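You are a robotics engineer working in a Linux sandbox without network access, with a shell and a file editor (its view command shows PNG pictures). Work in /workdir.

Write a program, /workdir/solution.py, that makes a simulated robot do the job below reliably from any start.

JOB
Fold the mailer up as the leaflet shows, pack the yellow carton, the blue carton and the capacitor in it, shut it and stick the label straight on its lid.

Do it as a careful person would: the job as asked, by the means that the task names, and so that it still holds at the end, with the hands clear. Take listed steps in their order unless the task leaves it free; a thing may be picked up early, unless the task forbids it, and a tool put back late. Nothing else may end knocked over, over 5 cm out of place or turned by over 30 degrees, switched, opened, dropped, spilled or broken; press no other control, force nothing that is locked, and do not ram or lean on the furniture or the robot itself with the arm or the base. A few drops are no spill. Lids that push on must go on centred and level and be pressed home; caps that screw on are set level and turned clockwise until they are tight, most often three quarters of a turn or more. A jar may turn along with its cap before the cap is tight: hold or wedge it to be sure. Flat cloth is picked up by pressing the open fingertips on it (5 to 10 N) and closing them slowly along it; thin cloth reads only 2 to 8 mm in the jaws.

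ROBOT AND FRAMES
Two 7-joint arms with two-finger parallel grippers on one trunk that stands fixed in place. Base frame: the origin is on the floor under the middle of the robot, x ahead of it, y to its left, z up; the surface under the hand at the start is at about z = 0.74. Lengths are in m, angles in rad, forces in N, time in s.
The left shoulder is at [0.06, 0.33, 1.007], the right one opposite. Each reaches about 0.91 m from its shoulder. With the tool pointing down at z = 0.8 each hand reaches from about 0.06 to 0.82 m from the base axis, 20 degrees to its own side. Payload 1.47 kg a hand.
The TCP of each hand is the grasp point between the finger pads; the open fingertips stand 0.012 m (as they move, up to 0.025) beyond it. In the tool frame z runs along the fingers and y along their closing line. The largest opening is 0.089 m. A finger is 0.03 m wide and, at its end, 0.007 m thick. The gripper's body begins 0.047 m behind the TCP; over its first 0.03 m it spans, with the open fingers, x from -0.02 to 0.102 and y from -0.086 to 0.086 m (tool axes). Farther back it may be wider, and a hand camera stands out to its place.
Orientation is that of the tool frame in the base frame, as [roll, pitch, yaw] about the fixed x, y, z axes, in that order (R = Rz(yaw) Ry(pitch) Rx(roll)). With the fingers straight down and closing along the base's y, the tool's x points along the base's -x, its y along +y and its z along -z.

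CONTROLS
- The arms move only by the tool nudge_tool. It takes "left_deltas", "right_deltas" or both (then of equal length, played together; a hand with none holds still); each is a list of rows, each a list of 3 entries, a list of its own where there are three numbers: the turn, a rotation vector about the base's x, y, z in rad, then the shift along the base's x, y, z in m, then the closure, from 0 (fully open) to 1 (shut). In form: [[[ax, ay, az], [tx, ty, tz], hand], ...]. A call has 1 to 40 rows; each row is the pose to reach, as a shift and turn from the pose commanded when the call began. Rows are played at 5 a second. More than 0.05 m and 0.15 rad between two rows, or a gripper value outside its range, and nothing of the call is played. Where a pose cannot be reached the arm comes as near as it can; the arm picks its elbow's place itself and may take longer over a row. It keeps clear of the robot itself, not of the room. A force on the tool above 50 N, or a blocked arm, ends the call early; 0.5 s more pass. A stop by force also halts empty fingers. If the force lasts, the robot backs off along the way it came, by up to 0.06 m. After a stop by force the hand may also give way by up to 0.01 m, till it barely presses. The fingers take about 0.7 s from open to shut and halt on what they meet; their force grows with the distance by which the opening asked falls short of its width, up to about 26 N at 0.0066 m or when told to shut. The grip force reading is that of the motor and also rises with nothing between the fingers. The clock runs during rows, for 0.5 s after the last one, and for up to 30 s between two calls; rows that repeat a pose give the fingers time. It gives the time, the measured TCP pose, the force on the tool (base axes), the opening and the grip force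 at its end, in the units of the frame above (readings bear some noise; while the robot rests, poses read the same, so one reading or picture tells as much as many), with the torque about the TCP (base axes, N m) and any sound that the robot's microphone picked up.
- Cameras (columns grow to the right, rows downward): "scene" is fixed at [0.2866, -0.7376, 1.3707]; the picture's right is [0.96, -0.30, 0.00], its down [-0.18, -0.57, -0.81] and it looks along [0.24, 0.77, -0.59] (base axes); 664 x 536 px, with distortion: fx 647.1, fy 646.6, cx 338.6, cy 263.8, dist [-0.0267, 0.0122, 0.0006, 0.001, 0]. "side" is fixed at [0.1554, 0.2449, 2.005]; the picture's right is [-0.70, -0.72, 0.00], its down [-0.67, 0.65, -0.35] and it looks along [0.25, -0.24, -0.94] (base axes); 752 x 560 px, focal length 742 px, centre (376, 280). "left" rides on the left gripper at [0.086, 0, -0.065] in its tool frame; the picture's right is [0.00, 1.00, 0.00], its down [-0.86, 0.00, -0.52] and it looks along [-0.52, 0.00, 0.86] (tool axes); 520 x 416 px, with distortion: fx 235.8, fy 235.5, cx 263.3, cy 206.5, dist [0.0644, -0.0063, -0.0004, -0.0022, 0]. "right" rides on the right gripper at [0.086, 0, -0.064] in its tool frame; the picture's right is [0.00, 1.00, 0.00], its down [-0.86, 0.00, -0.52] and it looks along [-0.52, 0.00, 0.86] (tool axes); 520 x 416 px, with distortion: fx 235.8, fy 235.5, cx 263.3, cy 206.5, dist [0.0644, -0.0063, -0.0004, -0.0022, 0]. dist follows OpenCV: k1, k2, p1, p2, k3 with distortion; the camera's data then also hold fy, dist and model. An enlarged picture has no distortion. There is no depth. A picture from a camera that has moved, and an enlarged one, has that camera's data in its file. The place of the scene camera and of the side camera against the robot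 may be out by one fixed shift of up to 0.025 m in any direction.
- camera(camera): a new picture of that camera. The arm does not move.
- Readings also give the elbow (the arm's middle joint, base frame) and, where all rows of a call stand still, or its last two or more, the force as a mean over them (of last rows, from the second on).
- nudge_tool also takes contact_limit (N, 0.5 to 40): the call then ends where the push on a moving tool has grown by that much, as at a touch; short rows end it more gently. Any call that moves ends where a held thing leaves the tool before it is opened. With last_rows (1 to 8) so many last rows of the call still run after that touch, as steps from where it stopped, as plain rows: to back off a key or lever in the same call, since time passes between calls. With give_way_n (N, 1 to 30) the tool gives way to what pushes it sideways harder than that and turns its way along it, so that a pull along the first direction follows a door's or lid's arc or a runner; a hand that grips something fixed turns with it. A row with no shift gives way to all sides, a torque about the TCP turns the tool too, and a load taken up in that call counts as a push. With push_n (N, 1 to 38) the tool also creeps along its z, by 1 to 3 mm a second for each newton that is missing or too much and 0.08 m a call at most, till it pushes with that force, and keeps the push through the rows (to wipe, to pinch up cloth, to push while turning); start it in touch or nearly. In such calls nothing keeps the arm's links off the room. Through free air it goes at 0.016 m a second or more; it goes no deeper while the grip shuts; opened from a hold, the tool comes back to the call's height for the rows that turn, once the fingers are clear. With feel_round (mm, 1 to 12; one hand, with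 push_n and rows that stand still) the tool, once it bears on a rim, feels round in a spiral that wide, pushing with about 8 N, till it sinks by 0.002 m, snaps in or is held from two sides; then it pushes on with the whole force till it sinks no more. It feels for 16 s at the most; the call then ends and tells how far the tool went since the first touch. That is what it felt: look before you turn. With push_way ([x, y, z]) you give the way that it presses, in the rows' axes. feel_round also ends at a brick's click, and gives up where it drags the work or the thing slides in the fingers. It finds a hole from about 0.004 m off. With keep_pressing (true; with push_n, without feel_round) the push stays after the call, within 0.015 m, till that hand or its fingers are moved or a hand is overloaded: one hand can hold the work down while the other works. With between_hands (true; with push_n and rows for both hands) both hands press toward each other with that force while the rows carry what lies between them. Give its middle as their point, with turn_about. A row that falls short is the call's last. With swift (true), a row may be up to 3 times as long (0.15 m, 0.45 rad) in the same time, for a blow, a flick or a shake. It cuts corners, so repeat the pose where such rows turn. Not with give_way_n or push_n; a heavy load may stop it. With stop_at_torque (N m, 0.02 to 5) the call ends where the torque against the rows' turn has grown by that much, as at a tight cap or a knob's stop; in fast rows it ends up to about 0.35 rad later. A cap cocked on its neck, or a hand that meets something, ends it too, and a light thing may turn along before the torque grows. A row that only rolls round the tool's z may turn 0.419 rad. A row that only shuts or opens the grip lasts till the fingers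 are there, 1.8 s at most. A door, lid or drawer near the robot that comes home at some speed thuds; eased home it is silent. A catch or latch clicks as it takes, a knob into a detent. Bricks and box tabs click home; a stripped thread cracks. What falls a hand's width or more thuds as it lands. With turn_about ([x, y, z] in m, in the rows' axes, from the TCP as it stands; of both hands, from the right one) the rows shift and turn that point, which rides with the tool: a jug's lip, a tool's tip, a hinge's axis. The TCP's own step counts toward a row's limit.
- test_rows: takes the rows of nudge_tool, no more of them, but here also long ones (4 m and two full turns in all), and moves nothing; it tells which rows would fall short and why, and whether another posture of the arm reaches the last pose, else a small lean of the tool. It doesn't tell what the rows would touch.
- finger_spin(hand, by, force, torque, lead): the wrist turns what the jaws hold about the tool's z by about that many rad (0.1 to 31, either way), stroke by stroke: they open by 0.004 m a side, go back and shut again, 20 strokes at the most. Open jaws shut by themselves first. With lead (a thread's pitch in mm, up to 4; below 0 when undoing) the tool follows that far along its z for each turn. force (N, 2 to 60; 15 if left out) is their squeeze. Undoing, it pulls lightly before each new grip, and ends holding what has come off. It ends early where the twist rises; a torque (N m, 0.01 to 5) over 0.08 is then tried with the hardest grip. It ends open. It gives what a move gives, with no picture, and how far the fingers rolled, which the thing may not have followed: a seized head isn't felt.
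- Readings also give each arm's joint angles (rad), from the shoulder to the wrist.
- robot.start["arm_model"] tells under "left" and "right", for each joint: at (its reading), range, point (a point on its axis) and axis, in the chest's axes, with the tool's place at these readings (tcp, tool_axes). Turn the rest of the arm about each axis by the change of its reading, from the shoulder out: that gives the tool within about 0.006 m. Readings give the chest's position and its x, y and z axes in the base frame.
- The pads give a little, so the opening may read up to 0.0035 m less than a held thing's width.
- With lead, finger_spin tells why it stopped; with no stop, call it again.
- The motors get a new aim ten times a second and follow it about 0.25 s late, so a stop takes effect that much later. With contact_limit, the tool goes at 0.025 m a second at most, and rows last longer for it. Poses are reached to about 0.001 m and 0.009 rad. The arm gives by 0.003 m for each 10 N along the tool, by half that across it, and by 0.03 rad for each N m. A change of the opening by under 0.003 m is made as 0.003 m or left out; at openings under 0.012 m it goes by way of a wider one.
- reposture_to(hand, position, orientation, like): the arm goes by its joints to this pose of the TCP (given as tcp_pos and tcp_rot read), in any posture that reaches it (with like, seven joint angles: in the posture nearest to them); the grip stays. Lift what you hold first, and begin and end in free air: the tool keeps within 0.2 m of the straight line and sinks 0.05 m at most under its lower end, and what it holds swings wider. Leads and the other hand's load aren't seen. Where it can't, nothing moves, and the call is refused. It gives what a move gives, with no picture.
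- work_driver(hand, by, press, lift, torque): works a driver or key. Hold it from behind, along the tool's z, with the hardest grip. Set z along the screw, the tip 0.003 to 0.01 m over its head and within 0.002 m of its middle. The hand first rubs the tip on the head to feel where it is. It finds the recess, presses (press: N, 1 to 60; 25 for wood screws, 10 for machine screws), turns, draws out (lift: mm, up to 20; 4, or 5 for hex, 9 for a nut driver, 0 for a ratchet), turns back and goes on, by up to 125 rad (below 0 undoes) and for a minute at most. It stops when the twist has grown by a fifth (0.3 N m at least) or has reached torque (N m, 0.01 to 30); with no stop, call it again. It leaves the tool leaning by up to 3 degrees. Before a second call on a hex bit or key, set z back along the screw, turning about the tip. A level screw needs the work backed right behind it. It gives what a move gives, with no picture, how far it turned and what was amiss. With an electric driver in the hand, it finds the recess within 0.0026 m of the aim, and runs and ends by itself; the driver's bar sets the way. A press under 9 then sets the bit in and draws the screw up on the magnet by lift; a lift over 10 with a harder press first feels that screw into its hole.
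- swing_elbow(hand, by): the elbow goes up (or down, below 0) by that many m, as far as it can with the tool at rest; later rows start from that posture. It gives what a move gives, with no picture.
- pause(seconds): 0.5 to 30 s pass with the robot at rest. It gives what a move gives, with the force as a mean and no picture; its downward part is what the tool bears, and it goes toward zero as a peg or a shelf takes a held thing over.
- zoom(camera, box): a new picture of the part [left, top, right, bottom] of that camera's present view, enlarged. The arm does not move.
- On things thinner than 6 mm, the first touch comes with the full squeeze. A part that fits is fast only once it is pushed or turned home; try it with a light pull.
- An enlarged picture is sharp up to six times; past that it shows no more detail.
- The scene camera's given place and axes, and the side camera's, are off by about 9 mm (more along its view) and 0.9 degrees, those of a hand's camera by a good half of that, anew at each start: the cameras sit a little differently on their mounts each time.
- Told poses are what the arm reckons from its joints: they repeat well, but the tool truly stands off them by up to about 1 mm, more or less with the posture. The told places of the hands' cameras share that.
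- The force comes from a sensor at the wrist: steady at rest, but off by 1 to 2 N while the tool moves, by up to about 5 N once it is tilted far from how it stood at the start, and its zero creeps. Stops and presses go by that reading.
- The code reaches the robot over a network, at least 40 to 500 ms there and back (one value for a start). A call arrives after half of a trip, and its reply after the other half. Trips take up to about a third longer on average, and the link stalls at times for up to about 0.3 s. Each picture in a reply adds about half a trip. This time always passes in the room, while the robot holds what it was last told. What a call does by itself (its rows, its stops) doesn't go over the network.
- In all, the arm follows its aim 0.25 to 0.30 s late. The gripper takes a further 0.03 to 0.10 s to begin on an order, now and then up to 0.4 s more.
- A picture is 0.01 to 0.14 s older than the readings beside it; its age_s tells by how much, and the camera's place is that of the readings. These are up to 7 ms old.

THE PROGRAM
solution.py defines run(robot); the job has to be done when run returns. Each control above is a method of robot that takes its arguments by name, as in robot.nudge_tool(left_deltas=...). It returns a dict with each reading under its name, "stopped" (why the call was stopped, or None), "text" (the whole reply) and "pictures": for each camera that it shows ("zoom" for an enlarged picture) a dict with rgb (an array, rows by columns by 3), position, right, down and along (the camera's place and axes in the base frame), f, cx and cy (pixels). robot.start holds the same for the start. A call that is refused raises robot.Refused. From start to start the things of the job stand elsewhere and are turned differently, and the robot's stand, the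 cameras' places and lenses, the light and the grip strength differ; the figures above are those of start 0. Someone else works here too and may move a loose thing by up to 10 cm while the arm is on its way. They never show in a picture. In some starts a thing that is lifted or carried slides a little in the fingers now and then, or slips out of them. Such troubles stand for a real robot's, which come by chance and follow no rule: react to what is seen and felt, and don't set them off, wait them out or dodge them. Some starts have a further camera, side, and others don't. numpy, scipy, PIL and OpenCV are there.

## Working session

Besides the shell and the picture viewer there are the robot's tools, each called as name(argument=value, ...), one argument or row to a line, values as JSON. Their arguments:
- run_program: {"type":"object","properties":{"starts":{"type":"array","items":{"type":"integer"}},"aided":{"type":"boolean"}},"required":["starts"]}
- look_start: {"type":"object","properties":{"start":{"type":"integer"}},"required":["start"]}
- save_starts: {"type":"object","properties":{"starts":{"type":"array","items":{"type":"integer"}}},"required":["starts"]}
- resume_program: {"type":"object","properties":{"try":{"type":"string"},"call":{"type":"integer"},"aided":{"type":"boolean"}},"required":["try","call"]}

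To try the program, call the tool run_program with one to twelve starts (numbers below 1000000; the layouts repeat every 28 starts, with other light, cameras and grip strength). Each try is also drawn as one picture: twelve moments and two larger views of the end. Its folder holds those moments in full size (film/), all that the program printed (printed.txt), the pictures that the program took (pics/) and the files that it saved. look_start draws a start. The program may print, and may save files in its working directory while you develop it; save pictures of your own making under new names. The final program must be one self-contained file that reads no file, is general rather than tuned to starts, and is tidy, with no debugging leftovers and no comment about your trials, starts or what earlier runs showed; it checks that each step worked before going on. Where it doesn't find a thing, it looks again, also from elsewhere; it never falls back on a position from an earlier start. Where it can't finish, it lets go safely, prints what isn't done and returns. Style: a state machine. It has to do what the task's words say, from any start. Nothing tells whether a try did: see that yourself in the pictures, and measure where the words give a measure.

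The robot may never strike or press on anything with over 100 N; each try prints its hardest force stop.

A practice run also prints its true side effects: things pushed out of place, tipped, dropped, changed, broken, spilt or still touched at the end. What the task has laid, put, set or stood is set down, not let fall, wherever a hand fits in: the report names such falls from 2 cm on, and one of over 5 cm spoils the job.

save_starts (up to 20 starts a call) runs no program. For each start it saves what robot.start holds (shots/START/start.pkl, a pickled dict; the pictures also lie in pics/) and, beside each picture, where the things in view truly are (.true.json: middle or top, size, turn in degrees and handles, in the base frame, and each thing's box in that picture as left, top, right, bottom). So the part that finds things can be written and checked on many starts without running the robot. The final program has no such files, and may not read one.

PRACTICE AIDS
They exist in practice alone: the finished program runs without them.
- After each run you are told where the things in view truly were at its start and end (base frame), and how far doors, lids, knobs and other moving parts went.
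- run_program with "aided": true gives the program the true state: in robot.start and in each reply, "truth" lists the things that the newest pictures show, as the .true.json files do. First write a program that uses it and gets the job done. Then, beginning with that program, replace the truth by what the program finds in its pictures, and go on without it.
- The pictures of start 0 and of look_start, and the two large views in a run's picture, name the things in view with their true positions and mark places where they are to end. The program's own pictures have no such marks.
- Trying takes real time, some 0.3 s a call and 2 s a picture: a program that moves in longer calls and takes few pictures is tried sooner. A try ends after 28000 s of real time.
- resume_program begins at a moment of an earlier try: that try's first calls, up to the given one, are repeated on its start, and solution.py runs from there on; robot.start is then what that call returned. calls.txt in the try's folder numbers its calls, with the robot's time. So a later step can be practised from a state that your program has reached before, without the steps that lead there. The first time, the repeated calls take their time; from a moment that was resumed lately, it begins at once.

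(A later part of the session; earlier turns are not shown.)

```bash
cd /workdir; sed -n 420,810p dev/job.py
```

```text
            self.look_inside(name, hand)
        if not self.near_mailer(name, 0):
            hand = self.put_in(name, np.clip(goal, -23, 23))
            if abs(goal) > 23:
                self.shift_item(name, hand, goal)
        for _ in range(4):
            corners = self.look_inside(name, hand)
            check(self.near_mailer(name, 0), f'the {name} is not in the mailer')
            leaves_room = abs(goal) < 23 or (np.sign(goal) * corners[:, 0]).min() > abs(goal) - half - 4
            if leaves_room and (np.abs(corners[:, :2]) < ROOM_INSIDE).all():
                return
            self.shift_item(name, hand, goal)
        raise Setback(f'the {name} lies in the way')

    def check_contents(self):
        self.look()
        for state in ('yellow', 'blue', 'capacitor'):
            name = STATES[state][2]
            corners = self.look_inside(name, 'left')
            check((np.abs(corners[:, :2]) < np.add(ROOM_INSIDE, 2)).all(), f'the {name} does not lie well inside', redo=state)

    def near_mailer(self, name, margin):
        return (np.abs(self.mailer.frame.local(self.items[name].frame.origin)[:2]) < np.add((HALF_U, HALF_V), margin)).all()

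    # ------------------------------------------------------------ laying out
    def drag(self, stroke):
        """Press both hands on the blank and draw them along their paths. Gives the number of the last pose reached."""
        arms = self.arms
        self.travel({hand: [within_reach(hand, path[0].moved(UP * 150)), path[0].moved(UP * 25), path[0].moved(UP * 3)]
                     for hand, path in stroke.items()})
        arms.attempt({hand: [pose.moved(UP * 3) for pose in path[:1] * 6 + path] for hand, path in stroke.items()},
                     step=20, dwell=2, push_n=9, push_way=[0, 0, -1])
        last = np.argmin(sum(np.linalg.norm([pose.at - arms.aim[hand].at for pose in path], axis=1) for hand, path in stroke.items()))
        arms.move({hand: [path[last].moved(UP * 14), path[last].moved(UP * 35)] for hand, path in stroke.items()})
        for hand in HANDS:
            arms.resync(hand)
        arms.move({hand: within_reach(hand, path[last].moved(UP * 150)) for hand, path in stroke.items()})
        return last

    def align(self):
        """Clear the items out of the way and drag the blank, with both hands, to the place of work."""
        for _ in range(20):
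            frame = self.mailer.frame
            there = np.linalg.norm(frame.origin - self.place.origin) < 9 and abs(wrap(frame.yaw - self.place.yaw)) < 3.5
            route = self.table.route(frame, frame if there else self.place, list(self.items.values()))
            taken = cells_of(BLANK, route) | cells_of(LOW_WORK, route[-1])
            in_the_way = [name for name, item in self.items.items() if distance_to(taken)[footprint([item])].min() < 12]
            if in_the_way:
                name = in_the_way[0]
                self.set_aside(name, self.fetch(name, False)[0], taken, self.items[name].frame.origin)
                continue
            if there:
                return
            self.mailer = Mailer(Frame(*route[self.drag(self.table.stroke(route))]))
            self.look(slack=12)
        raise Setback('the blank does not come to the place of work')

    # ------------------------------------------------------------ folding
    def lift_by_friction(self):
        """Press a pad against the front edge and raise it, and the base with it, round the back crease."""
        arms, box = self.arms, self.mailer
        depth = 5.0 if box.frame.world(FRONT_EDGE)[0] < self.table.edge - 2 else 0.3
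        self.approach('left', [edge_pose(box, 0, -8, 100), edge_pose(box, 0, -8, 8)],
                      [edge_pose(box, 46, 0), ramp_pose(box, 25, 30), ramp_pose(box, 12), ramp_pose(box, 70), ramp_pose(box, 40, 25)])
        idle, overlap = arms.force('left'), 5.4
        arms.move({'left': [edge_pose(box, 0, v, -depth) for v in (-6, -6, overlap)]}, step=4, dwell=2)
        overlap += np.clip((10.5 - (idle - arms.force('left')) @ box.frame.axes[:, 1]) / 1.8, -3, 5.5)
        arms.move({'left': edge_pose(box, 0, -2, -depth)}, step=4)
        press = [edge_pose(box, 0, v, z - depth) for v, z in [(1, 0), (4, 0)] + [(overlap, z) for z in (0, 0, 0, 1.5, 3, 5, 8)]]
        lift = [edge_pose(box, a, overlap * (1 - 0.6 * sin(a) ** 2), -depth) for a in (*range(6, 47, 5), 46, 46, 37, 29, 22)]
        arms.move({'left': press + lift + [edge_pose(box, 22, -14), ramp_pose(box, 25, 30), ramp_pose(box, 12, 22), ramp_pose(box, 12)]})

    def start_creases(self):
        """Tip the base up while the back wall is pinned. Then pin the base, so that the front wall rises on the finger under it."""
        arms, box = self.arms, self.mailer
        if box.angles['back'] > 10 and box.angles['front'] > 20:
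            return
        check(max(box.angles.values()) > 10 or not self.astray(), 'the blank has left its place', redo='align')
        self.release()
        self.hold, self.working = ('right', 'back'), ['front', 'back']
        self.pin('right', pin_pose(box, 18, 85, AWAY, (28, 0)), 26)
        if box.angles['front'] > 20:
            tipping = [ramp_pose(box, 18, 0, tipped) for tipped in (0, 10, 20, 30, 42, 42, 42, 30, 15, 0)]
            self.approach('left', [ramp_pose(box, 12, 30).moved(UP * 90), ramp_pose(box, 12, 30)], tipping)
            arms.move({'left': tipping})
        else:
            self.lift_by_friction()
        arms.ease('right')
        pose = base_pin_pose(box)
        arms.move({'right': [arms.aim['right'].moved(UP * 35), *(pose.moved(UP * z) for z in (45, 20, 10, 5, 1.5))]})
        self.hold = 'right', 'base'
        arms.bear('right', 26)
        arms.move({'left': [ramp_pose(box, a) for a in (20, 30, 40, 50, 60, 70, 70, 55, 40)]
                   + [ramp_pose(box, 40, 25), ramp_pose(box, 40, 25).moved(UP * 80)]})
        angles, self.working = self.look({'back': 13, 'front': 25}), ()
        check(angles['back'] > 10 and angles['front'] > 20, 'the walls have not stayed up')

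    def raise_lid(self):
        if self.hold != ('right', 'base'):
            self.release()
            self.hold = 'right', 'base'
            self.pin('right', base_pin_pose(self.mailer), 26)
            self.look({'back': self.mailer.angles['back']})
        box, start, self.working = self.mailer, self.mailer.angles['back'], ['back']
        check(start > 10, 'the lid lies too low to get under', redo='crease')
        up = [lid_pose(box, 'left', a, min(a / 3, 10)) for a in np.linspace(start + 3, 85, 8)]
        down = [lid_pose(box, 'left', a, lid) for a, lid in ((85, 10), (85, 10), (70, 4), (50, 0))]
        self.approach('left', way_behind_lid(box, 'left', max(start - 8, 7.5)), up)
        self.arms.move({'left': up + down + way_behind_lid(box, 'left', 30)[::-1]})
        self.assume({'back': 38})

    def fold_back(self):
        """Card springs back by nearly half, so each fold is taken far over and held there."""
        arms = self.arms
        self.hold_side_panel()
        start = self.look({'back': self.mailer.angles['back']}, facing=True)['back']
        check(start > 25, 'the lid has not stayed up', redo='lid')
        box, top, self.working = self.mailer, 156 + 4 * (start > 60), ['back']
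        over = [lid_pose(box, 'left', a, np.clip((a - start) / 5, 0, 10)) for a in np.linspace(start - 5, 132, 11)]
        slide = [back_pose(box, 134, height) for height in (150, 125, 100, 75, 48)]
        self.approach('left', way_behind_lid(box, 'left', max(start - 12, 6)), over + slide)
        arms.move({'left': over + slide + [back_pose(box, a, 48) for a in (140, 146, 151, top)]})
        arms.wait(8)
        arms.move({'left': [back_pose(box, 145, 48)] + slide[::-1] + over[-1:]
                   + [lid_pose(box, 'left', a, (a - 90) / 8) for a in range(125, 80, -10)] + way_behind_lid(box, 'left', 72)[::-1]})
        check(77 < self.look({'back': 86})['back'] < 105, 'the back wall does not stand upright')

    def fold_front(self):
        arms = self.arms
        self.hold_side_panel()
        box, start, self.working = self.mailer, self.mailer.angles['front'], ['front']
        entry = front_pose(box, max(start - 12, 10)).moved(self.along(0, -25, 5))
        over = [front_pose(box, a) for a in np.linspace(start, 146 + 5 * (start > 60), 12)]
        self.approach('left', [entry.moved(UP * 90), entry], over)
        arms.move({'left': over})
        arms.wait(6)
        arms.move({'left': [front_pose(box, a) for a in range(135, 60, -10)] + [front_pose(box, 65).moved(self.along(0, -10, 100))]})
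        self.rest('left')
        self.release()
        check(75 < self.look({'front': 82})['front'] < 105, 'the front wall does not stand upright')

    def swing_flap(self, hand, pose_at, start, top, way_in):
        """Push a flap round from `start` to `top`, hold it there and let it come back."""
        entry, over = pose_at(start - 27), [pose_at(a) for a in np.linspace(start, top, 11)]
        self.approach(hand, [entry.moved(self.along(*shift)) for shift in way_in] + [entry], over)
        self.arms.move({hand: over})
        self.arms.wait(5)
        self.arms.move({hand: [pose_at(a) for a in np.linspace(top - 15, 60, 6)]
                        + [pose_at(60).moved(self.along(SIDES[hand] * u, v, z)) for u, v, z in ((40, 0, 15), (60, -25, 100))]})

    def fold_ears(self, side):
        s = SIDES[side]
        self.hold_wall(OTHER[side], 'front')
        folded = {f'{side} {end} ear': 85 for end in ('back', 'front')}
        self.working = list(folded)
        for end in ('back', 'front'):
            self.swing_flap(side, lambda a: ear_pose(self.mailer, side, end, a), 0, 148, ((s * 35, 0, 110), (s * 35, 0, 30)))
        angles = self.look(folded)
        check(min(angles[name] for name in folded) > 42, 'an ear has not stayed in')
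        self.assume(folded)

    def raise_side(self, side):
        """Tip the mailer to get a finger under the flat side, and bend that up until it stays off the table."""
        arms, s, other, outer = self.arms, SIDES[side], OTHER[side], side + ' outer'
        self.hold_wall(other, 'front')
        box, self.working = self.mailer, [outer]
        if box.angles[outer] > 20:
            return
        beside = box.frame.pose((s * 245, 0, 11), INWARD[side], (s * 30, -6))
        path = [side_pose(box, side, a, 10) for a in (13, 25, 37, 49, 61, 73, 61, 49, 37, 25)]
        self.approach(side, [beside.moved(UP * 130), beside.moved(UP * 60)], [beside, *path])
        arms.ease(other)
        level = arms.aim[other]
        arms.move({other: level.turned(self.along(0, -s * 8, 0), box.frame.world((-s * HALF_U, 0, 0))), side: beside}, step=15)
        arms.move({side: beside.moved(self.along(-s * 35, 0, 0))})
        arms.move({other: level}, step=5)
        arms.bear(other, 12)
        arms.move({side: path + [path[-1].moved(self.along(s * 45, 0, z)) for z in (0, 110)]})
        check(self.look({outer: 35}, slack=7, facing=True)[outer] > 20, 'the side has not stayed up')
        if np.linalg.norm(self.mailer.frame.origin - box.frame.origin) > 4:
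            self.release()

    def roll_side(self, side):
        """Fold the side up and over the ears, and press its tab into the slot."""
        arms, s = self.arms, SIDES[side]
        locked = {f'{side} outer': 90, f'{side} top': 92, f'{side} inner': 88}
        self.hold_wall(OTHER[side], 'front')
        box, self.working, clicks = self.mailer, list(locked), arms.clicks
        rise = [side_pose(box, side, a, 10) for a in np.linspace(box.angles[side + ' outer'] - 12, 85, 6)]
        rise += [side_pose(box, side, 90, curl) for curl in (20, 35, 50, 65, 75)]
        way_in = [rise[0].moved(self.along(s * 45, 0, z)) for z in (110, 0)]
        if box.angles[OTHER[side] + ' outer'] < 80:
            behind = way_behind_lid(box, side, 68)
            way_in = behind + [lid_pose(box, side, a) for a in (80, 90, 99, 90, 75)] + behind[:0:-1] + way_in
        self.approach(side, way_in, rise + [roll_pose(box, side, -15, 102), straddle_pose(box, side, 60, 89, 11)])
        arms.move({side: rise})
        arms.move({side: roll_pose(box, side, -15, 102)}, dwell=2)
        arms.move({side: [roll_pose(box, side, *step) for step in ((0, 102), (12, 100), (22, 92), (35, 89), (50, 88.5))]}, step=10)
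        arms.move({side: [straddle_pose(box, side, 58, 89, 22), straddle_pose(box, side, 60, 89, 11)]}, step=5)
        arms.move({side: [straddle_pose(box, side, 82.6, 82.6, z) for z in (11, 11, 11, 11, 8)]}, step=3, dwell=2)
        arms.move({side: straddle_pose(box, side, 70, 95, 9)}, dwell=2)
        arms.move({side: straddle_pose(box, side, 70, 95, 76)})
        for force in (14, 26):
            arms.move({side: [straddle_pose(box, side, 81, 81, z) for z in (76, 76, 76, 67)]})
            arms.bear(side, force)
            arms.ease(side)
            if arms.clicks > clicks:
                break
        arms.move({side: [straddle_pose(box, side, 81, 81, 95), straddle_pose(box, side, 120, 120, 160).moved(self.along(0, -30, 0))]})
        self.rest(side)
        self.release()
        self.assume({'front': 89, 'back': 89, f'{side} front ear': 90, f'{side} back ear': 90})
        angles = self.look(locked)
        check(arms.clicks > clicks and angles[f'{side} outer'] > 80, 'the side wall has not locked')
        self.assume(locked)

    def fold_wing(self, side):
        s, wing = SIDES[side], side + ' wing'
        self.place = self.table.farther_out(self.place)
        self.hold_wall(OTHER[side], 'side')
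        self.working, before = [wing], self.mailer.frame
        self.swing_flap(side, lambda a: wing_pose(self.mailer, side, a), 0, 163, ((s * 50, 0, 70), (s * 50, 0, 0)))
        check(self.look({wing: 92})[wing] > 65 and abs(wrap(self.mailer.frame.yaw - before.yaw)) < 6, 'the wing has not stayed in')
        self.assume({wing: 92})

    def fold_tuck(self):
        arms = self.arms
        if self.mailer.angles['tuck'] > 35:
            return
        self.hold_rim()
        box, self.working = self.mailer, ['tuck']
        lid, tuck = box.angles['lid'], box.angles['tuck']
        pose = tuck_pose(box, lid, tuck, 50)
        bend = [tuck_pose(box, -a / 9, a, 0) for a in np.linspace(tuck + 10, 90, 9)]
        self.approach('left', [pose.moved(self.along(-140, 0, 75)), pose.moved(-60 * pose.axes[:, 2]), pose], bend, elbow=-1)
        arms.move({'left': pose.but(gap=0)})
        check(1.2 < arms.gap('left') < 6, 'the fingers are not on the tuck flap')
        arms.move({'left': bend})
        arms.wait(4)
        arms.move({'left': [tuck_pose(box, 0, a, 0) for a in (75, 62, 50)]})
        pose = tuck_pose(box, 0, 50, 40)
        arms.move({'left': pose})
        arms.move({'left': [pose.moved(-50 * pose.axes[:, 2]), pose.moved(-50 * pose.axes[:, 2] + UP * 30)]})
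        check(self.look({'tuck': 46})['tuck'] > 28, 'the tuck flap has not stayed bent')

    def reopen(self, way_down):
        """Take the pinched lid back up the way it came, and on until it will stay upright."""
        arms = self.arms
        passed = np.argmin([np.linalg.norm(pose.at - arms.aim['left'].at) for pose in way_down])
        arms.move({'left': way_down[passed::-1] + [vee_pose(self.mailer, lid, 128, 36) for lid in (0, -10, -10, -10)]})
        arms.move({'left': vee_pose(self.mailer, 5, 80, 40, FULL_GAP)})
        self.assume({'lid': 5, 'tuck': 70})

    def lower_lid(self):
        """Pinch the tuck flap toward the lid, so that it passes inside the front wall as the lid comes down."""
        arms = self.arms
        self.hold_rim()
        box = self.mailer
        lid, tuck = np.clip(box.angles['lid'], 0, 55), box.angles['tuck']
        entry = vee_pose(box, lid, tuck - 14, 40, FULL_GAP)
        bend = [vee_pose(box, lid + 6 * k ** 0.5, tuck + (110 - tuck) * k, 40, FULL_GAP) for k in np.linspace(0.1, 1, 6)]
        down = [vee_pose(box, a, np.interp(a, [20, 50, 70], [128, 124, 112]), np.interp(a, [10, 30, 70], [36, 31, 25]))
                for a in np.linspace(lid + 15, 70, 8)]
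        self.approach('left', [entry.moved(self.along(-140, 0, 55)), entry.moved(UP * 55), entry], bend + down, elbow=-1)
        arms.move({'left': bend})
        arms.move({'left': [vee_pose(box, lid + 8, 120, 38, 70), vee_pose(box, lid + 10, 128, 36)]}, dwell=2)
        self.assume({'lid': 20, 'tuck': 70})
        if arms.move({'left': down}, contact_limit=16):
            self.reopen(down)
            raise Setback('the lid has jammed', redo='right wing')
        arms.move({'left': [shutting_pose(box, 72, 72, 45), shutting_pose(box, 74, 74)]}, step=12, dwell=2)
        arms.ease('right')
        arms.move({'right': arms.aim['right'].moved(self.along(20, -30, 20))})
        self.release()

    def shut_lid(self):
        arms, lid, self.working = self.arms, self.mailer.angles['lid'], ['lid', 'tuck']
        if lid < 66:
            self.lower_lid()
        else:
            above = shutting_pose(self.mailer, lid - 10, 80)
            self.approach('left', [above.moved(UP * 100), above])
        arms.move({'left': [shutting_pose(self.mailer, a, 80) for a in (80, 86, 93, 98)]}, step=12, dwell=4, contact_limit=20)
        arms.move({'left': arms.aim['left'].moved(UP * 120)})
        self.assume({'lid': 88, 'tuck': 88})
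        check(self.look({'lid': 90})['lid'] > 85, 'the lid has not stayed shut')

    # ------------------------------------------------------------ the label
    def peeling(self, pitch):
        """The way in to the label, the pose under it, the pinch and the way up, with the fingers at this pitch."""
        feeder, depth = self.label.frame, max(11.5 * sin(pitch) / cos(pitch), 10)
        gap = max((depth + 9) / cos(pitch), 30)
        under = label_pose(feeder, pitch, -30, -depth, gap)
        return ([label_pose(feeder, 70, -70, 120, gap), under.moved(-55 * under.axes[:, 2])], [under],
                [label_pose(feeder, pitch, PINCH, 2, g) for g in (gap, 12, 0)],
                [label_pose(feeder, pitch, PINCH + v, z, 0) for v, z in ((1, 10), (3, 25), (0, 60), (0, 110))])

    def laying(self):
        return [label_pose(self.label_place(), LABEL_PITCH, PINCH + v, z, 0) for v, z in ((0, 85), (0, 5), (-55, 20), (-100, 150))]

    def find_posture(self, spin, ways):
        """Try the right arm's postures in turn. Gives the number of the first of these ways that one of them allows."""
        for elbow in (0, 1, -1):
            self.arms.reposture('right', self.resting('right', spin), elbow)
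            for k, way in enumerate(ways):
                if not self.arms.misses('right', way):
                    return k
        raise OutOfReach('no posture of the arm reaches the label\'s places')

    def peel_label(self):
        """Raise the end that overhangs the feeder with the lower finger, pinch it and lift the label off."""
        arms = self.arms
        self.look_at_label()
        self.rest(*HANDS)
        spin, choices = self.label.frame.yaw + 180, [self.peeling(pitch) for pitch in (LABEL_PITCH, 33, 45, 53, 60)]
        try:
            choice = self.find_posture(spin, [sum(parts, []) + self.laying() for parts in choices])
        except OutOfReach:
            choice = self.find_posture(spin, [sum(parts, []) for parts in choices])
        way_in, under, pinch, way_up = choices[choice]
        arms.move({'right': way_in})
        arms.move({'right': under}, step=15)
        arms.move({'right': pinch}, step=3, dwell=3)
        check(0.12 < arms.gap('right') < 3.5, 'the label is not between the fingers')
        arms.move({'right': way_up[:-1]}, carrying=True, step=4)
        arms.move({'right': way_up[-1]}, carrying=True, step=20)

    def label_place(self):
        return Frame(*self.mailer.frame.world((LABEL_U, 0, 0))[:2], self.mailer.frame.yaw, TABLE_Z + WALL + CARD)

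    def look_at_lid(self, raised):
        """How far the label lies off its place on the lid: across, along and in its turn."""
        place = self.label_place()
        self.view_from({'left': self.eyes.aimed('left', place.origin, (0, 0), 250, OUTWARD['left'] + place.yaw)})
        fit = fit_laid_label(self.eyes.shoot('left', Item(place, self.label.size).solids(), 70), place, raised)
        check(fit.support > 0.5, 'the label is not to be seen on the lid', redo='peel')
        return fit.values[:3]

    def stick_label(self):
        """Lay the label on the lid and see that it lies straight. It clings to fingers, so each hand holds it down as the other leaves."""
        arms, aim = self.arms, self.label_place()

        def lay(v, z, gap=0):
            return label_pose(aim, LABEL_PITCH, PINCH + v, z, gap)

        if arms.misses('right', self.laying()):
            self.find_posture(aim.yaw + 180, [self.laying()])
        for last in (False, False, True):
            arms.move({'right': lay(0, 85)}, carrying=True, step=24)
            arms.move({'right': [lay(0, 60), lay(0, 9)]}, carrying=True, step=6)
            u, v, askew = self.look_at_lid(raised=10)
            if last or np.hypot(u, v) < 3.5 and abs(askew) < 2.5:
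                break
            arms.move({'right': lay(0, 60)}, carrying=True, step=6)
            aim = Frame(*aim.world((-u, -v, 0))[:2], aim.yaw - askew, aim.origin[2])
        self.pin('left', self.label_place().pose((0, 20, 1), OUTWARD['left']), 7)
        arms.move({'right': lay(-2, 8.5, 10)}, dwell=3)
        arms.move({'right': lay(-30, 9.5, 10)}, step=3)
        arms.move({'right': [lay(-34, 24, 10), lay(-34, 24), lay(0, 24), lay(0, 12), lay(0, 7)]}, step=12)
        arms.bear('right', 6)
        self.back_out('left')
        arms.ease('right')
        arms.move({'right': [lay(0, 24), lay(-100, 150)]}, step=20, leeway=40)
        arms.reposture('right', self.resting('right', aim.yaw + OUTWARD['right']))

    def smooth_label(self):
        """Dab the label down from end to end."""
        u, v, askew = self.look_at_lid(raised=0)
        place = self.label_place()
        label = Frame(*place.world((u, v, 0))[:2], place.yaw + askew, place.origin[2])
        dabs = [label.pose((a, b, z), OUTWARD['left']) for b in (27, 13, 0, -13, -27) for a in (-10, 10) for z in (7, 0, -6, -6, -6, 7)]
        self.approach('left', [dabs[0].moved(UP * 100)], dabs[:1])
        self.arms.move({'left': dabs})
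        self.back_out('left')

    def inspect(self):
        check(self.look({'lid': 90})['lid'] > 80, 'the lid has come open')
        u, v, askew = self.look_at_lid(raised=0)
        self.rest(*HANDS)
        check(np.hypot(u, v) < 12 and abs(askew) < 6, f'the label sticks {np.hypot(u, v):.0f} mm and {abs(askew):.0f} degrees off its place')


def run(robot):
    Job(robot).run()
```

```bash
cd /workdir; cat dev/vision.py
```

```text
# ---------------------------------------------------------------- pictures
CAMERA_SLACK = np.array([5.0, 5.0, 8.0, 0.8, 0.8, 0.8])
CELL = 4.0
GRID = np.stack(np.meshgrid(np.arange(100, 1000, CELL), np.arange(-700, 800, CELL), indexing='ij'), axis=-1)
IN_REACH = (np.abs(GRID - [520, 0]) < [370, 620]).all(2)


def hand_solids(pose, own):
    """Boxes round a hand, a little too large; `own` leaves out what lies behind the hand's own camera."""
    half, finger = pose.gap / 2, 22 if own else 18
    boxes = [((-finger, finger), (s * (half - 7), s * (half + 18)), (-25, tip_reach(pose.gap) + 5)) for s in (-1, 1)]
    boxes += [((-25, 25), (-half - 56, half + 56), (-70, -22))]
    if not own:
        boxes += [((-58, 42), (-half - 56, half + 56), (-160, -50)), ((30, 106), (-22, 22), (-100, -52)),
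                  ((-60, 60), (-60, 60), (-330, -150))]
    return [pose.tcp + np.array([(x, y, z) for x in xs for y in ys for z in zs]) @ pose.axes.T for xs, ys, zs in boxes]


def paint(polygons, shape):
    """A mask of the convex hulls of these point sets, given as (column, row)."""
    mask = np.zeros(shape, np.uint8)
    for points in polygons:
        cv2.fillConvexPoly(mask, cv2.convexHull(np.round(np.clip(points, -9e3, 9e3) * 16).astype(np.int32)), 1, shift=4)
    return mask


def sample(image, points, outside=0.0):
    points = np.asarray(points, np.float32)
    return cv2.remap(image, points[..., 0], points[..., 1], cv2.INTER_LINEAR, borderValue=outside)


def disc(radius):
    return cv2.getStructuringElement(cv2.MORPH_ELLIPSE, (2 * int(radius) + 1,) * 2)


def ramp(value, low, high):
    return np.clip((value - low) / (high - low), 0, 1).astype(np.float32)


class View:
    """A picture from a hand's camera, balanced so that the table is grey and of brightness 1."""

    def __init__(self, shot, hand, poses, error):
        self.hand, self.poses = hand, poses
        self.told = 1000 * np.array(shot['position']), np.array([shot[k] for k in ('right', 'down', 'along')]).T
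        self.f, self.centre = shot['f'], np.array([shot['cx'], shot['cy']])
        rgb = cv2.GaussianBlur(shot['rgb'].astype(np.float32), (0, 0), 0.7) + 6
        self.shape = rgb.shape[:2]
        pixels = rgb[::5, ::5].reshape(-1, 3)
        pixels = pixels[pixels[:, 1] > np.median(pixels[:, 1]) / 2]
        hues, grey = np.log(pixels[:, [0, 2]] / pixels[:, 1:2]), np.zeros(2)
        for width in (0.12, 0.09, 0.07, 0.05, 0.04, 0.04):
            weight = np.exp(-np.minimum(((hues - grey) ** 2).sum(1) / width ** 2, 50))
            grey = weight @ hues / weight.sum()
        rgb /= np.exp([grey[0], 0, grey[1]]) * np.median(pixels[weight >= 0.3 * weight.max(), 1])
        self.bright, self.warm = rgb.mean(2), np.log(rgb[..., 0] / rgb[..., 2])
        self.green = np.log(rgb[..., 1] ** 2 / (rgb[..., 0] * rgb[..., 2]))
        self.correct(error)

    def correct(self, error):
        """Take in how the camera sits off its told place, and mask the hands."""
        self.error = error
        hands = [self.project(s) for hand, pose in self.poses.items() for s in hand_solids(pose, hand == self.hand)
                 if self.to_camera(s)[:, 2].max() > 20]
        self.seen = 1 - paint(hands, self.shape).astype(np.float32)

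    def to_camera(self, points, error=None):
        error = self.error if error is None else error
        return ((points - self.told[0]) @ self.told[1] - error[:3]) @ turn(error[3:])

    def project(self, points, error=None):
        p = self.to_camera(points, error)
        return self.centre + self.f * p[..., :2] / np.maximum(p[..., 2:], 10)

    def tint(self, thing):
        """How much each pixel looks like that thing, from 0 to 1."""
        if thing == 'mailer':
            return ramp(self.warm, 0.02, 0.23) * ramp(self.green, 0.3, 0.2)
        if thing == 'label':
            white = cv2.morphologyEx(self.bright, cv2.MORPH_CLOSE, disc(3))
            return ramp(white, 1.0, 1.45) * ramp(self.warm, 0.25, 0.1)
        if thing == 'capacitor':
            dark = cv2.morphologyEx(self.bright, cv2.MORPH_OPEN, disc(3))
            return ramp(dark, 0.9, 0.5) * ramp(self.warm, -0.35, -0.2) * ramp(self.warm, 0.22, 0.1)
        yellow = ramp(self.green, 0.07, 0.27) * ramp(self.warm, 0.1, 0.3)
        mask = yellow if thing == 'yellow carton' else ramp(self.warm, -0.1, -0.5)
        return cv2.morphologyEx(mask, cv2.MORPH_CLOSE, disc(2))

    def ground(self, image, height):
        """An image laid on the table's grid at this height, and how well the view sees each cell."""
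        points = np.dstack([GRID, np.full(GRID.shape[:2], TABLE_Z + height)])
        rays, pixels = points - self.told[0], self.project(points)
        steep = (rays[..., 2] ** 2 / (rays ** 2).sum(2)) ** 2
        return sample(image, pixels), (sample(self.seen, pixels) > 0.99) * steep


def mosaic(views, images, height):
    layers = [view.ground(image, height) for view, image in zip(views, images)]
    weight = sum(w for _, w in layers)
    return (sum(image * w for image, w in layers) / np.maximum(weight, 1e-6)).astype(np.float32), weight > 0


def best_match(score, kernel_at, yaws, allowed=True):
    """The place and turn at which a kernel, given for each turn, fits a map of the table best."""
    best = -np.inf, None
    for yaw in yaws:
        match = cv2.filter2D(score, -1, kernel_at(yaw).astype(np.float32), borderType=cv2.BORDER_CONSTANT)
        match = np.where(allowed, match, -9)
        cell = np.unravel_index(match.argmax(), match.shape)
        if match[cell] > best[0]:
            best = match[cell], Frame(*GRID[cell], yaw)
    return best


def stamp(outlines, yaw, radius):
    """A square mask of outlines, turned round its middle, in the cells of the table's grid."""
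    middle = int(radius / CELL)
    return paint([(np.array(o) @ yaw_matrix(yaw)[:2, :2].T)[:, ::-1] / CELL + middle for o in outlines],
                 (2 * middle + 1,) * 2)


def contrast_kernel(outlines, yaw, radius, ring_weight):
    inside = stamp(outlines, yaw, radius)
    ring = cv2.dilate(inside, disc(6)) - cv2.dilate(inside, disc(3))
    return inside / inside.sum() - ring_weight * ring / ring.sum()


class Fit:
    """Fits convex solids to the silhouette that a thing has in some views.

    image_of(values) gives, for each view, the solids' corners in the picture. The values start at
    `start` and are believed to lie within about `slack` of it.
    """

    def __init__(self, thing, views, image_of, start, slack):
        self.views, self.image_of = views, image_of
        self.tints = [view.tint(thing) for view in views]
        self.gains = [cv2.resize((2 * tint - 1) * view.seen, None, fx=0.5, fy=0.5, interpolation=cv2.INTER_AREA)
                      for view, tint in zip(views, self.tints)]
        self.start, self.slack = np.array(start, float), np.array(slack, float)
        self.values, self.support = self.start.copy(), 0.0

    def overlap(self, values):
        area = sum(cv2.mean(gain, mask)[0] * cv2.countNonZero(mask)
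                   for gain, solids in zip(self.gains, self.image_of(values))
                   for mask in [paint([s / 2 - 0.25 for s in solids], gain.shape)])
        return area - 30 * (((values - self.start) / self.slack) ** 2).sum()

    def roam(self):
        """Search widely over the first two values, for each of several choices of the third."""
        found = []
        for third in range(-3, 4):
            steps = np.array([(i, j, third) for i in range(-5, 6) for j in range(-5, 6)])
            self.values = max(self.start + np.pad(steps, ((0, 0), (0, len(self.start) - 3))) * self.slack, key=self.overlap)
            found.append(self.scan((0.3, 0.15)).values)
        self.values = max(found, key=self.overlap)
        return self.scan((0.5, 0.2, 0.1))

    def scan(self, steps=(1.0, 0.5)):
        """Search along one value after the other for the best overlap of areas."""
        for step in steps:
            for k in np.argsort(-self.slack):
                trials = np.tile(self.values, (13, 1))
                trials[:, k] += np.linspace(-3, 3, 13) * step * self.slack[k]
                self.values = max(trials, key=self.overlap)
        return self

    @staticmethod
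    def rim(view, tint, solids, search):
        """Points on the model's silhouette, and how far outside each the picture's own edge lies."""
        corners, mask = np.vstack(solids), paint(solids, view.shape).astype(np.float32)
        offsets = np.cumsum([0] + [len(s) for s in solids])
        hulls = [cv2.convexHull(s.astype(np.float32), returnPoints=False)[:, 0] + k for s, k in zip(solids, offsets)]
        i, j = np.concatenate(hulls), np.concatenate([np.roll(hull, -1) for hull in hulls])
        along = corners[j] - corners[i]
        length = np.linalg.norm(along, axis=1)
        count = np.minimum(length // 4, 200).astype(int)
        edge = np.repeat(np.arange(len(i)), count)
        share = (np.arange(len(edge)) - np.repeat(np.cumsum(count) - count, count) + 0.5) / count[edge]
        normal = along[edge, ::-1] * [1, -1] / length[edge, None]
        point = corners[i[edge]] + along[edge] * share[:, None]
        if not len(edge):
            return i[edge], j[edge], share, normal, point, share, share > 0
        steps = np.arange(-search - 4, search + 4.1, 0.5)
        line = point[:, None] + normal[:, None] * steps[:, None]
        free = sample(mask, point[:, None] + normal[:, None] * np.array([[2.0], [4.0], [7.0]])).max(1) < 0.3
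        free &= sample(view.seen, line[:, np.abs(steps) <= 5]).min(1) > 0.99
        profile = cv2.GaussianBlur(sample(tint, line), (11, 1), 1.6)
        drop = (profile[:, :-6] - profile[:, 6:])[:, 4:-4]
        peak = np.argmax((drop * (1 - 0.3 * (steps[7:-7] / search) ** 2))[:, 1:-1], axis=1) + 1
        a, b, c = (drop[np.arange(len(peak)), peak + k] for k in (-1, 0, 1))
        offset = steps[7:-7][peak] + np.clip(0.25 * (a - c) / np.minimum(a - 2 * b + c, -1e-6), -0.5, 0.5)
        return tuple(x[free] for x in (i[edge], j[edge], share, normal, point, offset, b > 0.25))

    def refine(self, searches=(12, 8, 5, 4, 4)):
        """Gauss-Newton steps on the distances between the model's edges and the picture's."""
        for search in searches:
            now = self.image_of(self.values)
            nudged = [self.image_of(self.values + 0.05 * step) for step in np.eye(len(self.values))]
            rows, offsets, totals = [], [], []
            for k, (view, tint) in enumerate(zip(self.views, self.tints)):
                i, j, share, normal, _, offset, found = self.rim(view, tint, now[k], search)
                rate = (np.array([np.vstack(n[k]) for n in nudged]) - np.vstack(now[k])) / 0.05
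                rate = rate[:, i] * (1 - share[:, None]) + rate[:, j] * share[:, None]
                rows.append((rate * normal).sum(2).T[found])
                offsets.append(offset[found])
                totals.append(max(len(found), 30))
            cuts = np.cumsum([len(o) for o in offsets[:-1]], dtype=int)
            rows, offsets = np.vstack(rows), np.concatenate(offsets)
            step, prior = np.zeros(len(self.values)), np.diag(self.slack ** -2)
            for width in search * np.array([1.0, 0.5, 0.3, 0.3]):
                weight = 0.5 / (1 + ((offsets - rows @ step) / width) ** 2) ** 2
                spread = np.linalg.inv((rows.T * weight) @ rows + prior)
                step = spread @ (rows.T @ (weight * offsets) + prior @ (self.start - self.values))
            self.values = self.values + step
        close = np.split(np.abs(offsets - rows @ step) < 2.8, cuts)
        self.support = min(part.sum() / total for part, total in zip(close, totals))
        return self


def frame_values(frame):
    return [frame.origin[0], frame.origin[1], frame.yaw]


def fit_mailer(views, mailer, slack, creases=()):
    """The mailer as the views show it. `slack` is for its place and turn; `creases` gives one for each fold."""
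    creases = dict(creases)

    def shape(values):
        angles = {**mailer.angles, **dict(zip(creases, values[3:]))}
        return Mailer(Frame(*values[:3]), {**angles, 'lid': min(angles['lid'], 91.0)})

    def image_of(values):
        solids = shape(values).solids()
        cuts = np.cumsum([len(s) for s in solids[:-1]])
        return [np.split(view.project(np.vstack(solids)), cuts) for view in views]

    fit = Fit('mailer', views, image_of, frame_values(mailer.frame) + [mailer.angles[name] for name in creases],
              [slack, slack, slack / 2, *creases.values()])
    (fit.roam() if slack > 20 else fit.scan()).refine()
    return shape(fit.values), fit


def fit_item(views, name, item, slack):
    def shape(values):
        return Item(Frame(*values, item.frame.origin[2]), item.size)

    fits = [Fit(name, views, lambda values: [[view.project(shape(values).solids()[0])] for view in views],
                np.add(frame_values(item.frame), (0, 0, askew)), [slack, slack, 2 * slack]).scan((1.0, 0.5, 0.25)).refine()
            for askew in ((0, 60, -60) if name == 'capacitor' else (0,))]
    fit = max(fits, key=lambda fit: fit.support + 0.1 * (fit is fits[0]))
    return shape(fit.values), fit


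def fit_laid_label(view, place, raised):
    """Fits a label on the lid whose near end is raised by that much. Its far end counts for no more than itself.

    The values are its shift across and along its place, its turn, and where its far end is seen.
    """
    def image_of(values):
        u, v, askew, far = values
        corners = np.array([(s * 25.0, *end) for s in (-1, 1) for end in ((v - 34, raised), (far, 0))])
        return [[view.project(place.world(corners @ yaw_matrix(askew).T + (u, 0, 0)))]]

    return Fit('label', [view], image_of, [0, 0, 0, 34 - 1.8 * raised], [6, 6, 6, 8]).scan((1.0, 0.5, 0.25)).refine()


def calibrate(views, mailer):
    """How the hands' cameras sit off their told places, found from views of the flat blank."""
    def image_of(values):
        solids = Mailer(Frame(*values[:3])).solids()
        cuts = np.cumsum([len(s) for s in solids[:-1]])
        errors = dict(zip(HANDS, values[3:].reshape(2, 6)))
        return [np.split(view.project(np.vstack(solids), errors[view.hand]), cuts) for view in views]

    fit = Fit('mailer', views, image_of, frame_values(mailer.frame) + [0] * 12, [10, 10, 5, *CAMERA_SLACK, *CAMERA_SLACK])
    fit.refine((16, 12, 8, 5, 3, 3))
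    return Mailer(Frame(*fit.values[:3])), dict(zip(HANDS, fit.values[3:].reshape(2, 6))), fit


def find_blank(views):
    card, _ = mosaic(views, [view.tint('mailer') for view in views], CARD)
    outlines = [panel[3] for panel in PANELS.values()]
    score, frame = best_match(card, lambda yaw: contrast_kernel(outlines, yaw, 300, 1.0), range(-180, 180, 6))
    return score, Mailer(frame)


def find_item(views, name, allowed):
    size = ITEMS[name]
    tint, _ = mosaic(views, [view.tint(name) for view in views], 0.6 * size[2])
    score, frame = best_match(tint, lambda yaw: contrast_kernel([rectangle(*size[:2])], yaw, 64, 2.0),
                              range(0, 180, 15), allowed)
    return score, Item(frame, size)


def find_label(views):
    """The label is a white patch that sticks out over the front of the dark feeder."""
    bright, known = mosaic(views, [view.bright for view in views], LABEL_HEIGHT)

    def kernel(yaw):
        label = stamp([LABEL], yaw, 140)
        feeder = stamp([FEEDER], yaw, 140) * (1 - cv2.dilate(label, disc(2)))
        return label / label.sum() - feeder / feeder.sum()

    score, frame = best_match(np.where(known, np.clip(bright, 0.6, 1.5) - 1, 0).astype(np.float32), kernel, range(-180, 180, 8))
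    return score, Item(Frame(*frame_values(frame), TABLE_Z + LABEL_HEIGHT), (50.0, 68.0, 0.0))


def find_table_edge(views, nearest_thing):
    """The table's near edge: the long straight step in brightness or colour across the robot's front."""
    steps = []
    for view in views:
        layers = [view.ground(image, 0.0) for image in (np.log(view.bright), 2 * view.warm)]
        seen = cv2.erode((layers[0][1] > 0).astype(np.uint8), disc(2)) > 0
        seen &= np.abs(GRID[..., 1]) < 450
        step = sum(np.abs(np.gradient(cv2.blur(image, (5, 1)), axis=0)) for image, _ in layers)
        steps.append([np.percentile(row[ok], 35) if ok.sum() > 100 else 0.0 for row, ok in zip(step, seen)])
    strength = np.max(steps, axis=0) * (GRID[:, 0, 0] < nearest_thing)
    if strength.max() < 0.03:
        return GRID[np.nonzero(strength)[0].min(), 0, 0]
    return GRID[np.nonzero(strength > 0.3 * strength.max())[0].max(), 0, 0] - CELL


def find_clutter(views, things):
    """Cells of the table that no view shows to be bare, or to be covered by one of these solids only."""
    bare = np.zeros(GRID.shape[:2], bool)
    for view in views:
        level = cv2.GaussianBlur(np.log(view.bright), (0, 0), 0.8)
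        slope = np.hypot(*np.gradient(level))
        hue = cv2.GaussianBlur(np.dstack([view.warm, view.green]), (0, 0), 1.5)
        odd = (slope > 0.03) | (np.linalg.norm(hue, axis=2) > 0.12) | (view.bright < 0.5)
        known = cv2.dilate(paint([view.project(solid) for solid in things], view.shape), disc(5))
        odd, weight = view.ground((odd & (known == 0) & (view.seen > 0)).astype(np.float32), 0.0)
        odd = cv2.morphologyEx((odd > 0.5).astype(np.uint8), cv2.MORPH_CLOSE, disc(7))
        bare |= (odd == 0) & (weight > 0.08)
    return ~bare


class Eyes:
    """Takes pictures with the hands' cameras."""

    def __init__(self, robot, arms):
        self.robot, self.arms = robot, arms
        self.errors = {hand: np.zeros(6) for hand in HANDS}
        self.mounts = {}
        for hand in HANDS:
            shot, pose = robot.camera(camera=hand)['pictures'][hand], arms.measured(hand)
            self.mounts[hand] = ((1000 * np.array(shot['position']) - pose.tcp) @ pose.axes,
                                 pose.axes.T @ np.array([shot[k] for k in ('right', 'down', 'along')]).T,
                                 shot['f'], np.array([shot['cx'], shot['cy']]), np.array(shot['rgb'].shape[1::-1]))

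    def aimed(self, hand, target, tilt, distance, spin, gap=0.0):
        """The pose in which the camera looks at a target, past the fingers, from `tilt` off the vertical."""
        place, axes = self.mounts[hand][:2]
        ray = unit(axes[:, 2] - 0.2 * axes[:, 1])
        lean = np.asarray(tilt) + np.degrees(np.arcsin(ray[0])) * np.array([cos(spin), sin(spin)])
        return Pose(target, spin, lean, gap, place + distance * ray - UP * tip_reach(gap)).about((0, 0, 0))

    def shoot(self, hand, solids=None, margin=30.0):
        """A picture, enlarged to show these solids with a margin round them."""
        place, axes, f, centre, size = self.mounts[hand]
        poses = {h: self.arms.measured(h) for h in HANDS}
        low, high = np.zeros(2), size
        if solids is not None:
            points = ((np.vstack(solids) - poses[hand].tcp) @ poses[hand].axes - place) @ axes
            depth = np.maximum(points[:, 2:], 50)
            pixels, border = centre + f * points[:, :2] / depth, f * margin / depth
            low = np.clip((pixels - border).min(0), 0, size - 90)
            high = np.clip((pixels + border).max(0), low + 90, size)
        shot = self.robot.zoom(camera=hand, box=[int(x) for x in (*low, *high)])['pictures']['zoom']
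        return View(shot, hand, poses, self.errors[hand])
```

```bash
cd /workdir; ls runs/078_start60/*item.pkl | head -40; cat dev/show.py; python3 dev/show.py runs/078_start60/d0277_item.pkl t
```

```text
runs/078_start60/d0013_item.pkl
runs/078_start60/d0015_item.pkl
runs/078_start60/d0018_item.pkl
runs/078_start60/d0029_item.pkl
runs/078_start60/d0233_item.pkl
runs/078_start60/d0250_item.pkl
runs/078_start60/d0255_item.pkl
runs/078_start60/d0272_item.pkl
runs/078_start60/d0277_item.pkl
runs/078_start60/d0282_item.pkl
runs/078_start60/d0287_item.pkl
runs/078_start60/d0292_item.pkl
runs/078_start60/d0297_item.pkl
runs/078_start60/d0302_item.pkl
runs/078_start60/d0307_item.pkl
runs/078_start60/d0312_item.pkl
runs/078_start60/d0317_item.pkl
runs/078_start60/d0322_item.pkl
runs/078_start60/d0333_item.pkl
runs/078_start60/d0338_item.pkl
runs/078_start60/d0343_item.pkl
runs/078_start60/d0348_item.pkl
runs/078_start60/d0353_item.pkl
runs/078_start60/d0358_item.pkl
runs/078_start60/d0363_item.pkl
runs/078_start60/d0368_item.pkl
runs/078_start60/d0373_item.pkl
runs/078_start60/d0378_item.pkl
runs/078_start60/d0389_item.pkl
runs/078_start60/d0394_item.pkl
runs/078_start60/d0399_item.pkl
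runs/078_start60/d0404_item.pkl
runs/078_start60/d0409_item.pkl
runs/078_start60/d0414_item.pkl
runs/078_start60/d0419_item.pkl
runs/078_start60/d0424_item.pkl
runs/078_start60/d0429_item.pkl
runs/078_start60/d0434_item.pkl
runs/078_start60/d0445_item.pkl
runs/078_start60/d0450_item.pkl
exec(open('/workdir/dev/offline.py').read().split("if __name__")[0])
def draw(views, solids_list, out, tint=None):
    ims=[]
    for v,(shot,jpg,*_) in views:
        im=cv2.cvtColor(cv2.imdecode(jpg,1),cv2.COLOR_RGB2BGR)
        im=(im*(0.6+0.4*v.seen[...,None])).astype(np.uint8)
        for solids,col in zip(solids_list,((0,255,0),(0,0,255),(255,0,0))):
            m=paint([v.project(s) for s in solids],v.shape)
            cv2.drawContours(im,cv2.findContours(m,cv2.RETR_LIST,cv2.CHAIN_APPROX_NONE)[0],-1,col,1)
        ims.append(cv2.resize(im,(520,int(520*im.shape[0]/im.shape[1]))))
        if tint: ims.append(cv2.resize(cv2.cvtColor((255*v.tint(tint)).astype(np.uint8),cv2.COLOR_GRAY2BGR),ims[-1].shape[1::-1]))
    H=max(i.shape[0] for i in ims); ims=[np.pad(i,((0,H-i.shape[0]),(0,0),(0,0))) for i in ims]
    if len(ims)>2: ims=[np.vstack(ims[k:k+2]) for k in range(0,len(ims)-1,2)]
    cv2.imwrite(out,np.hstack(ims))
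NAMES = {'front wall': 'front', 'back wall': 'back', 'tuck flap': 'tuck', 'outer wall': 'outer', 'wall top': 'top', 'inner wall': 'inner', 'lid wing': 'wing'}
def true_name(n):
    n = n[7:]
    for k, v in NAMES.items(): n = n.replace(k, v)
    return n
def true_mailer(T,base={}):
    t=T['mailer']; return Mailer(Frame(1000*t['centre'][0],1000*t['centre'][1],t['yaw']),{**base,**{true_name(n):x['now'] for n,x in T.items() if 'now' in x}})
if __name__=='__main__':
    f=sys.argv[1]; f=f if f[0]=='/' else '/workdir/'+f
    D=pickle.load(open(f,'rb')); V=views_of(D['views'])
    if 'mailer' in os.path.basename(f):
        m,fit=fit_mailer(V,Mailer(Frame(*D['frame']),D['angles']),min(D['slack'],30.),D['creases'])
        print(np.round(frame_values(m.frame),1),fit.support,{k:round(m.angles[k]) for k in D['creases']})
        draw(list(zip(V,D['views'])),[m.solids()]+([true_mailer(D['T'],D['angles']).solids()] if 'mailer' in D['T'] else []),'/workdir/v/show.png',len(sys.argv)>2 and 'mailer')
    else:
        it,fit=fit_item(V,D['name'],Item(Frame(*D['frame']),D['size']),D['slack']); print(np.round(frame_values(it.frame),1),fit.support,D['T'].get(D['name']))
        draw(list(zip(V,D['views'])),[it.solids(),Item(Frame(*D['frame']),D['size']).solids()],'/workdir/v/show.png',len(sys.argv)>2 and D['name'])
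[590.1 233.   18.9] 0.32456140350877194 {'name': 'capacitor', 'centre': [0.59, 0.232, 0.749], 'size': [0.047, 0.03, 0.019], 'yaw': 19.0, 'tilt': 0, 'foot_top_z': [0.74, 0.759]}
```

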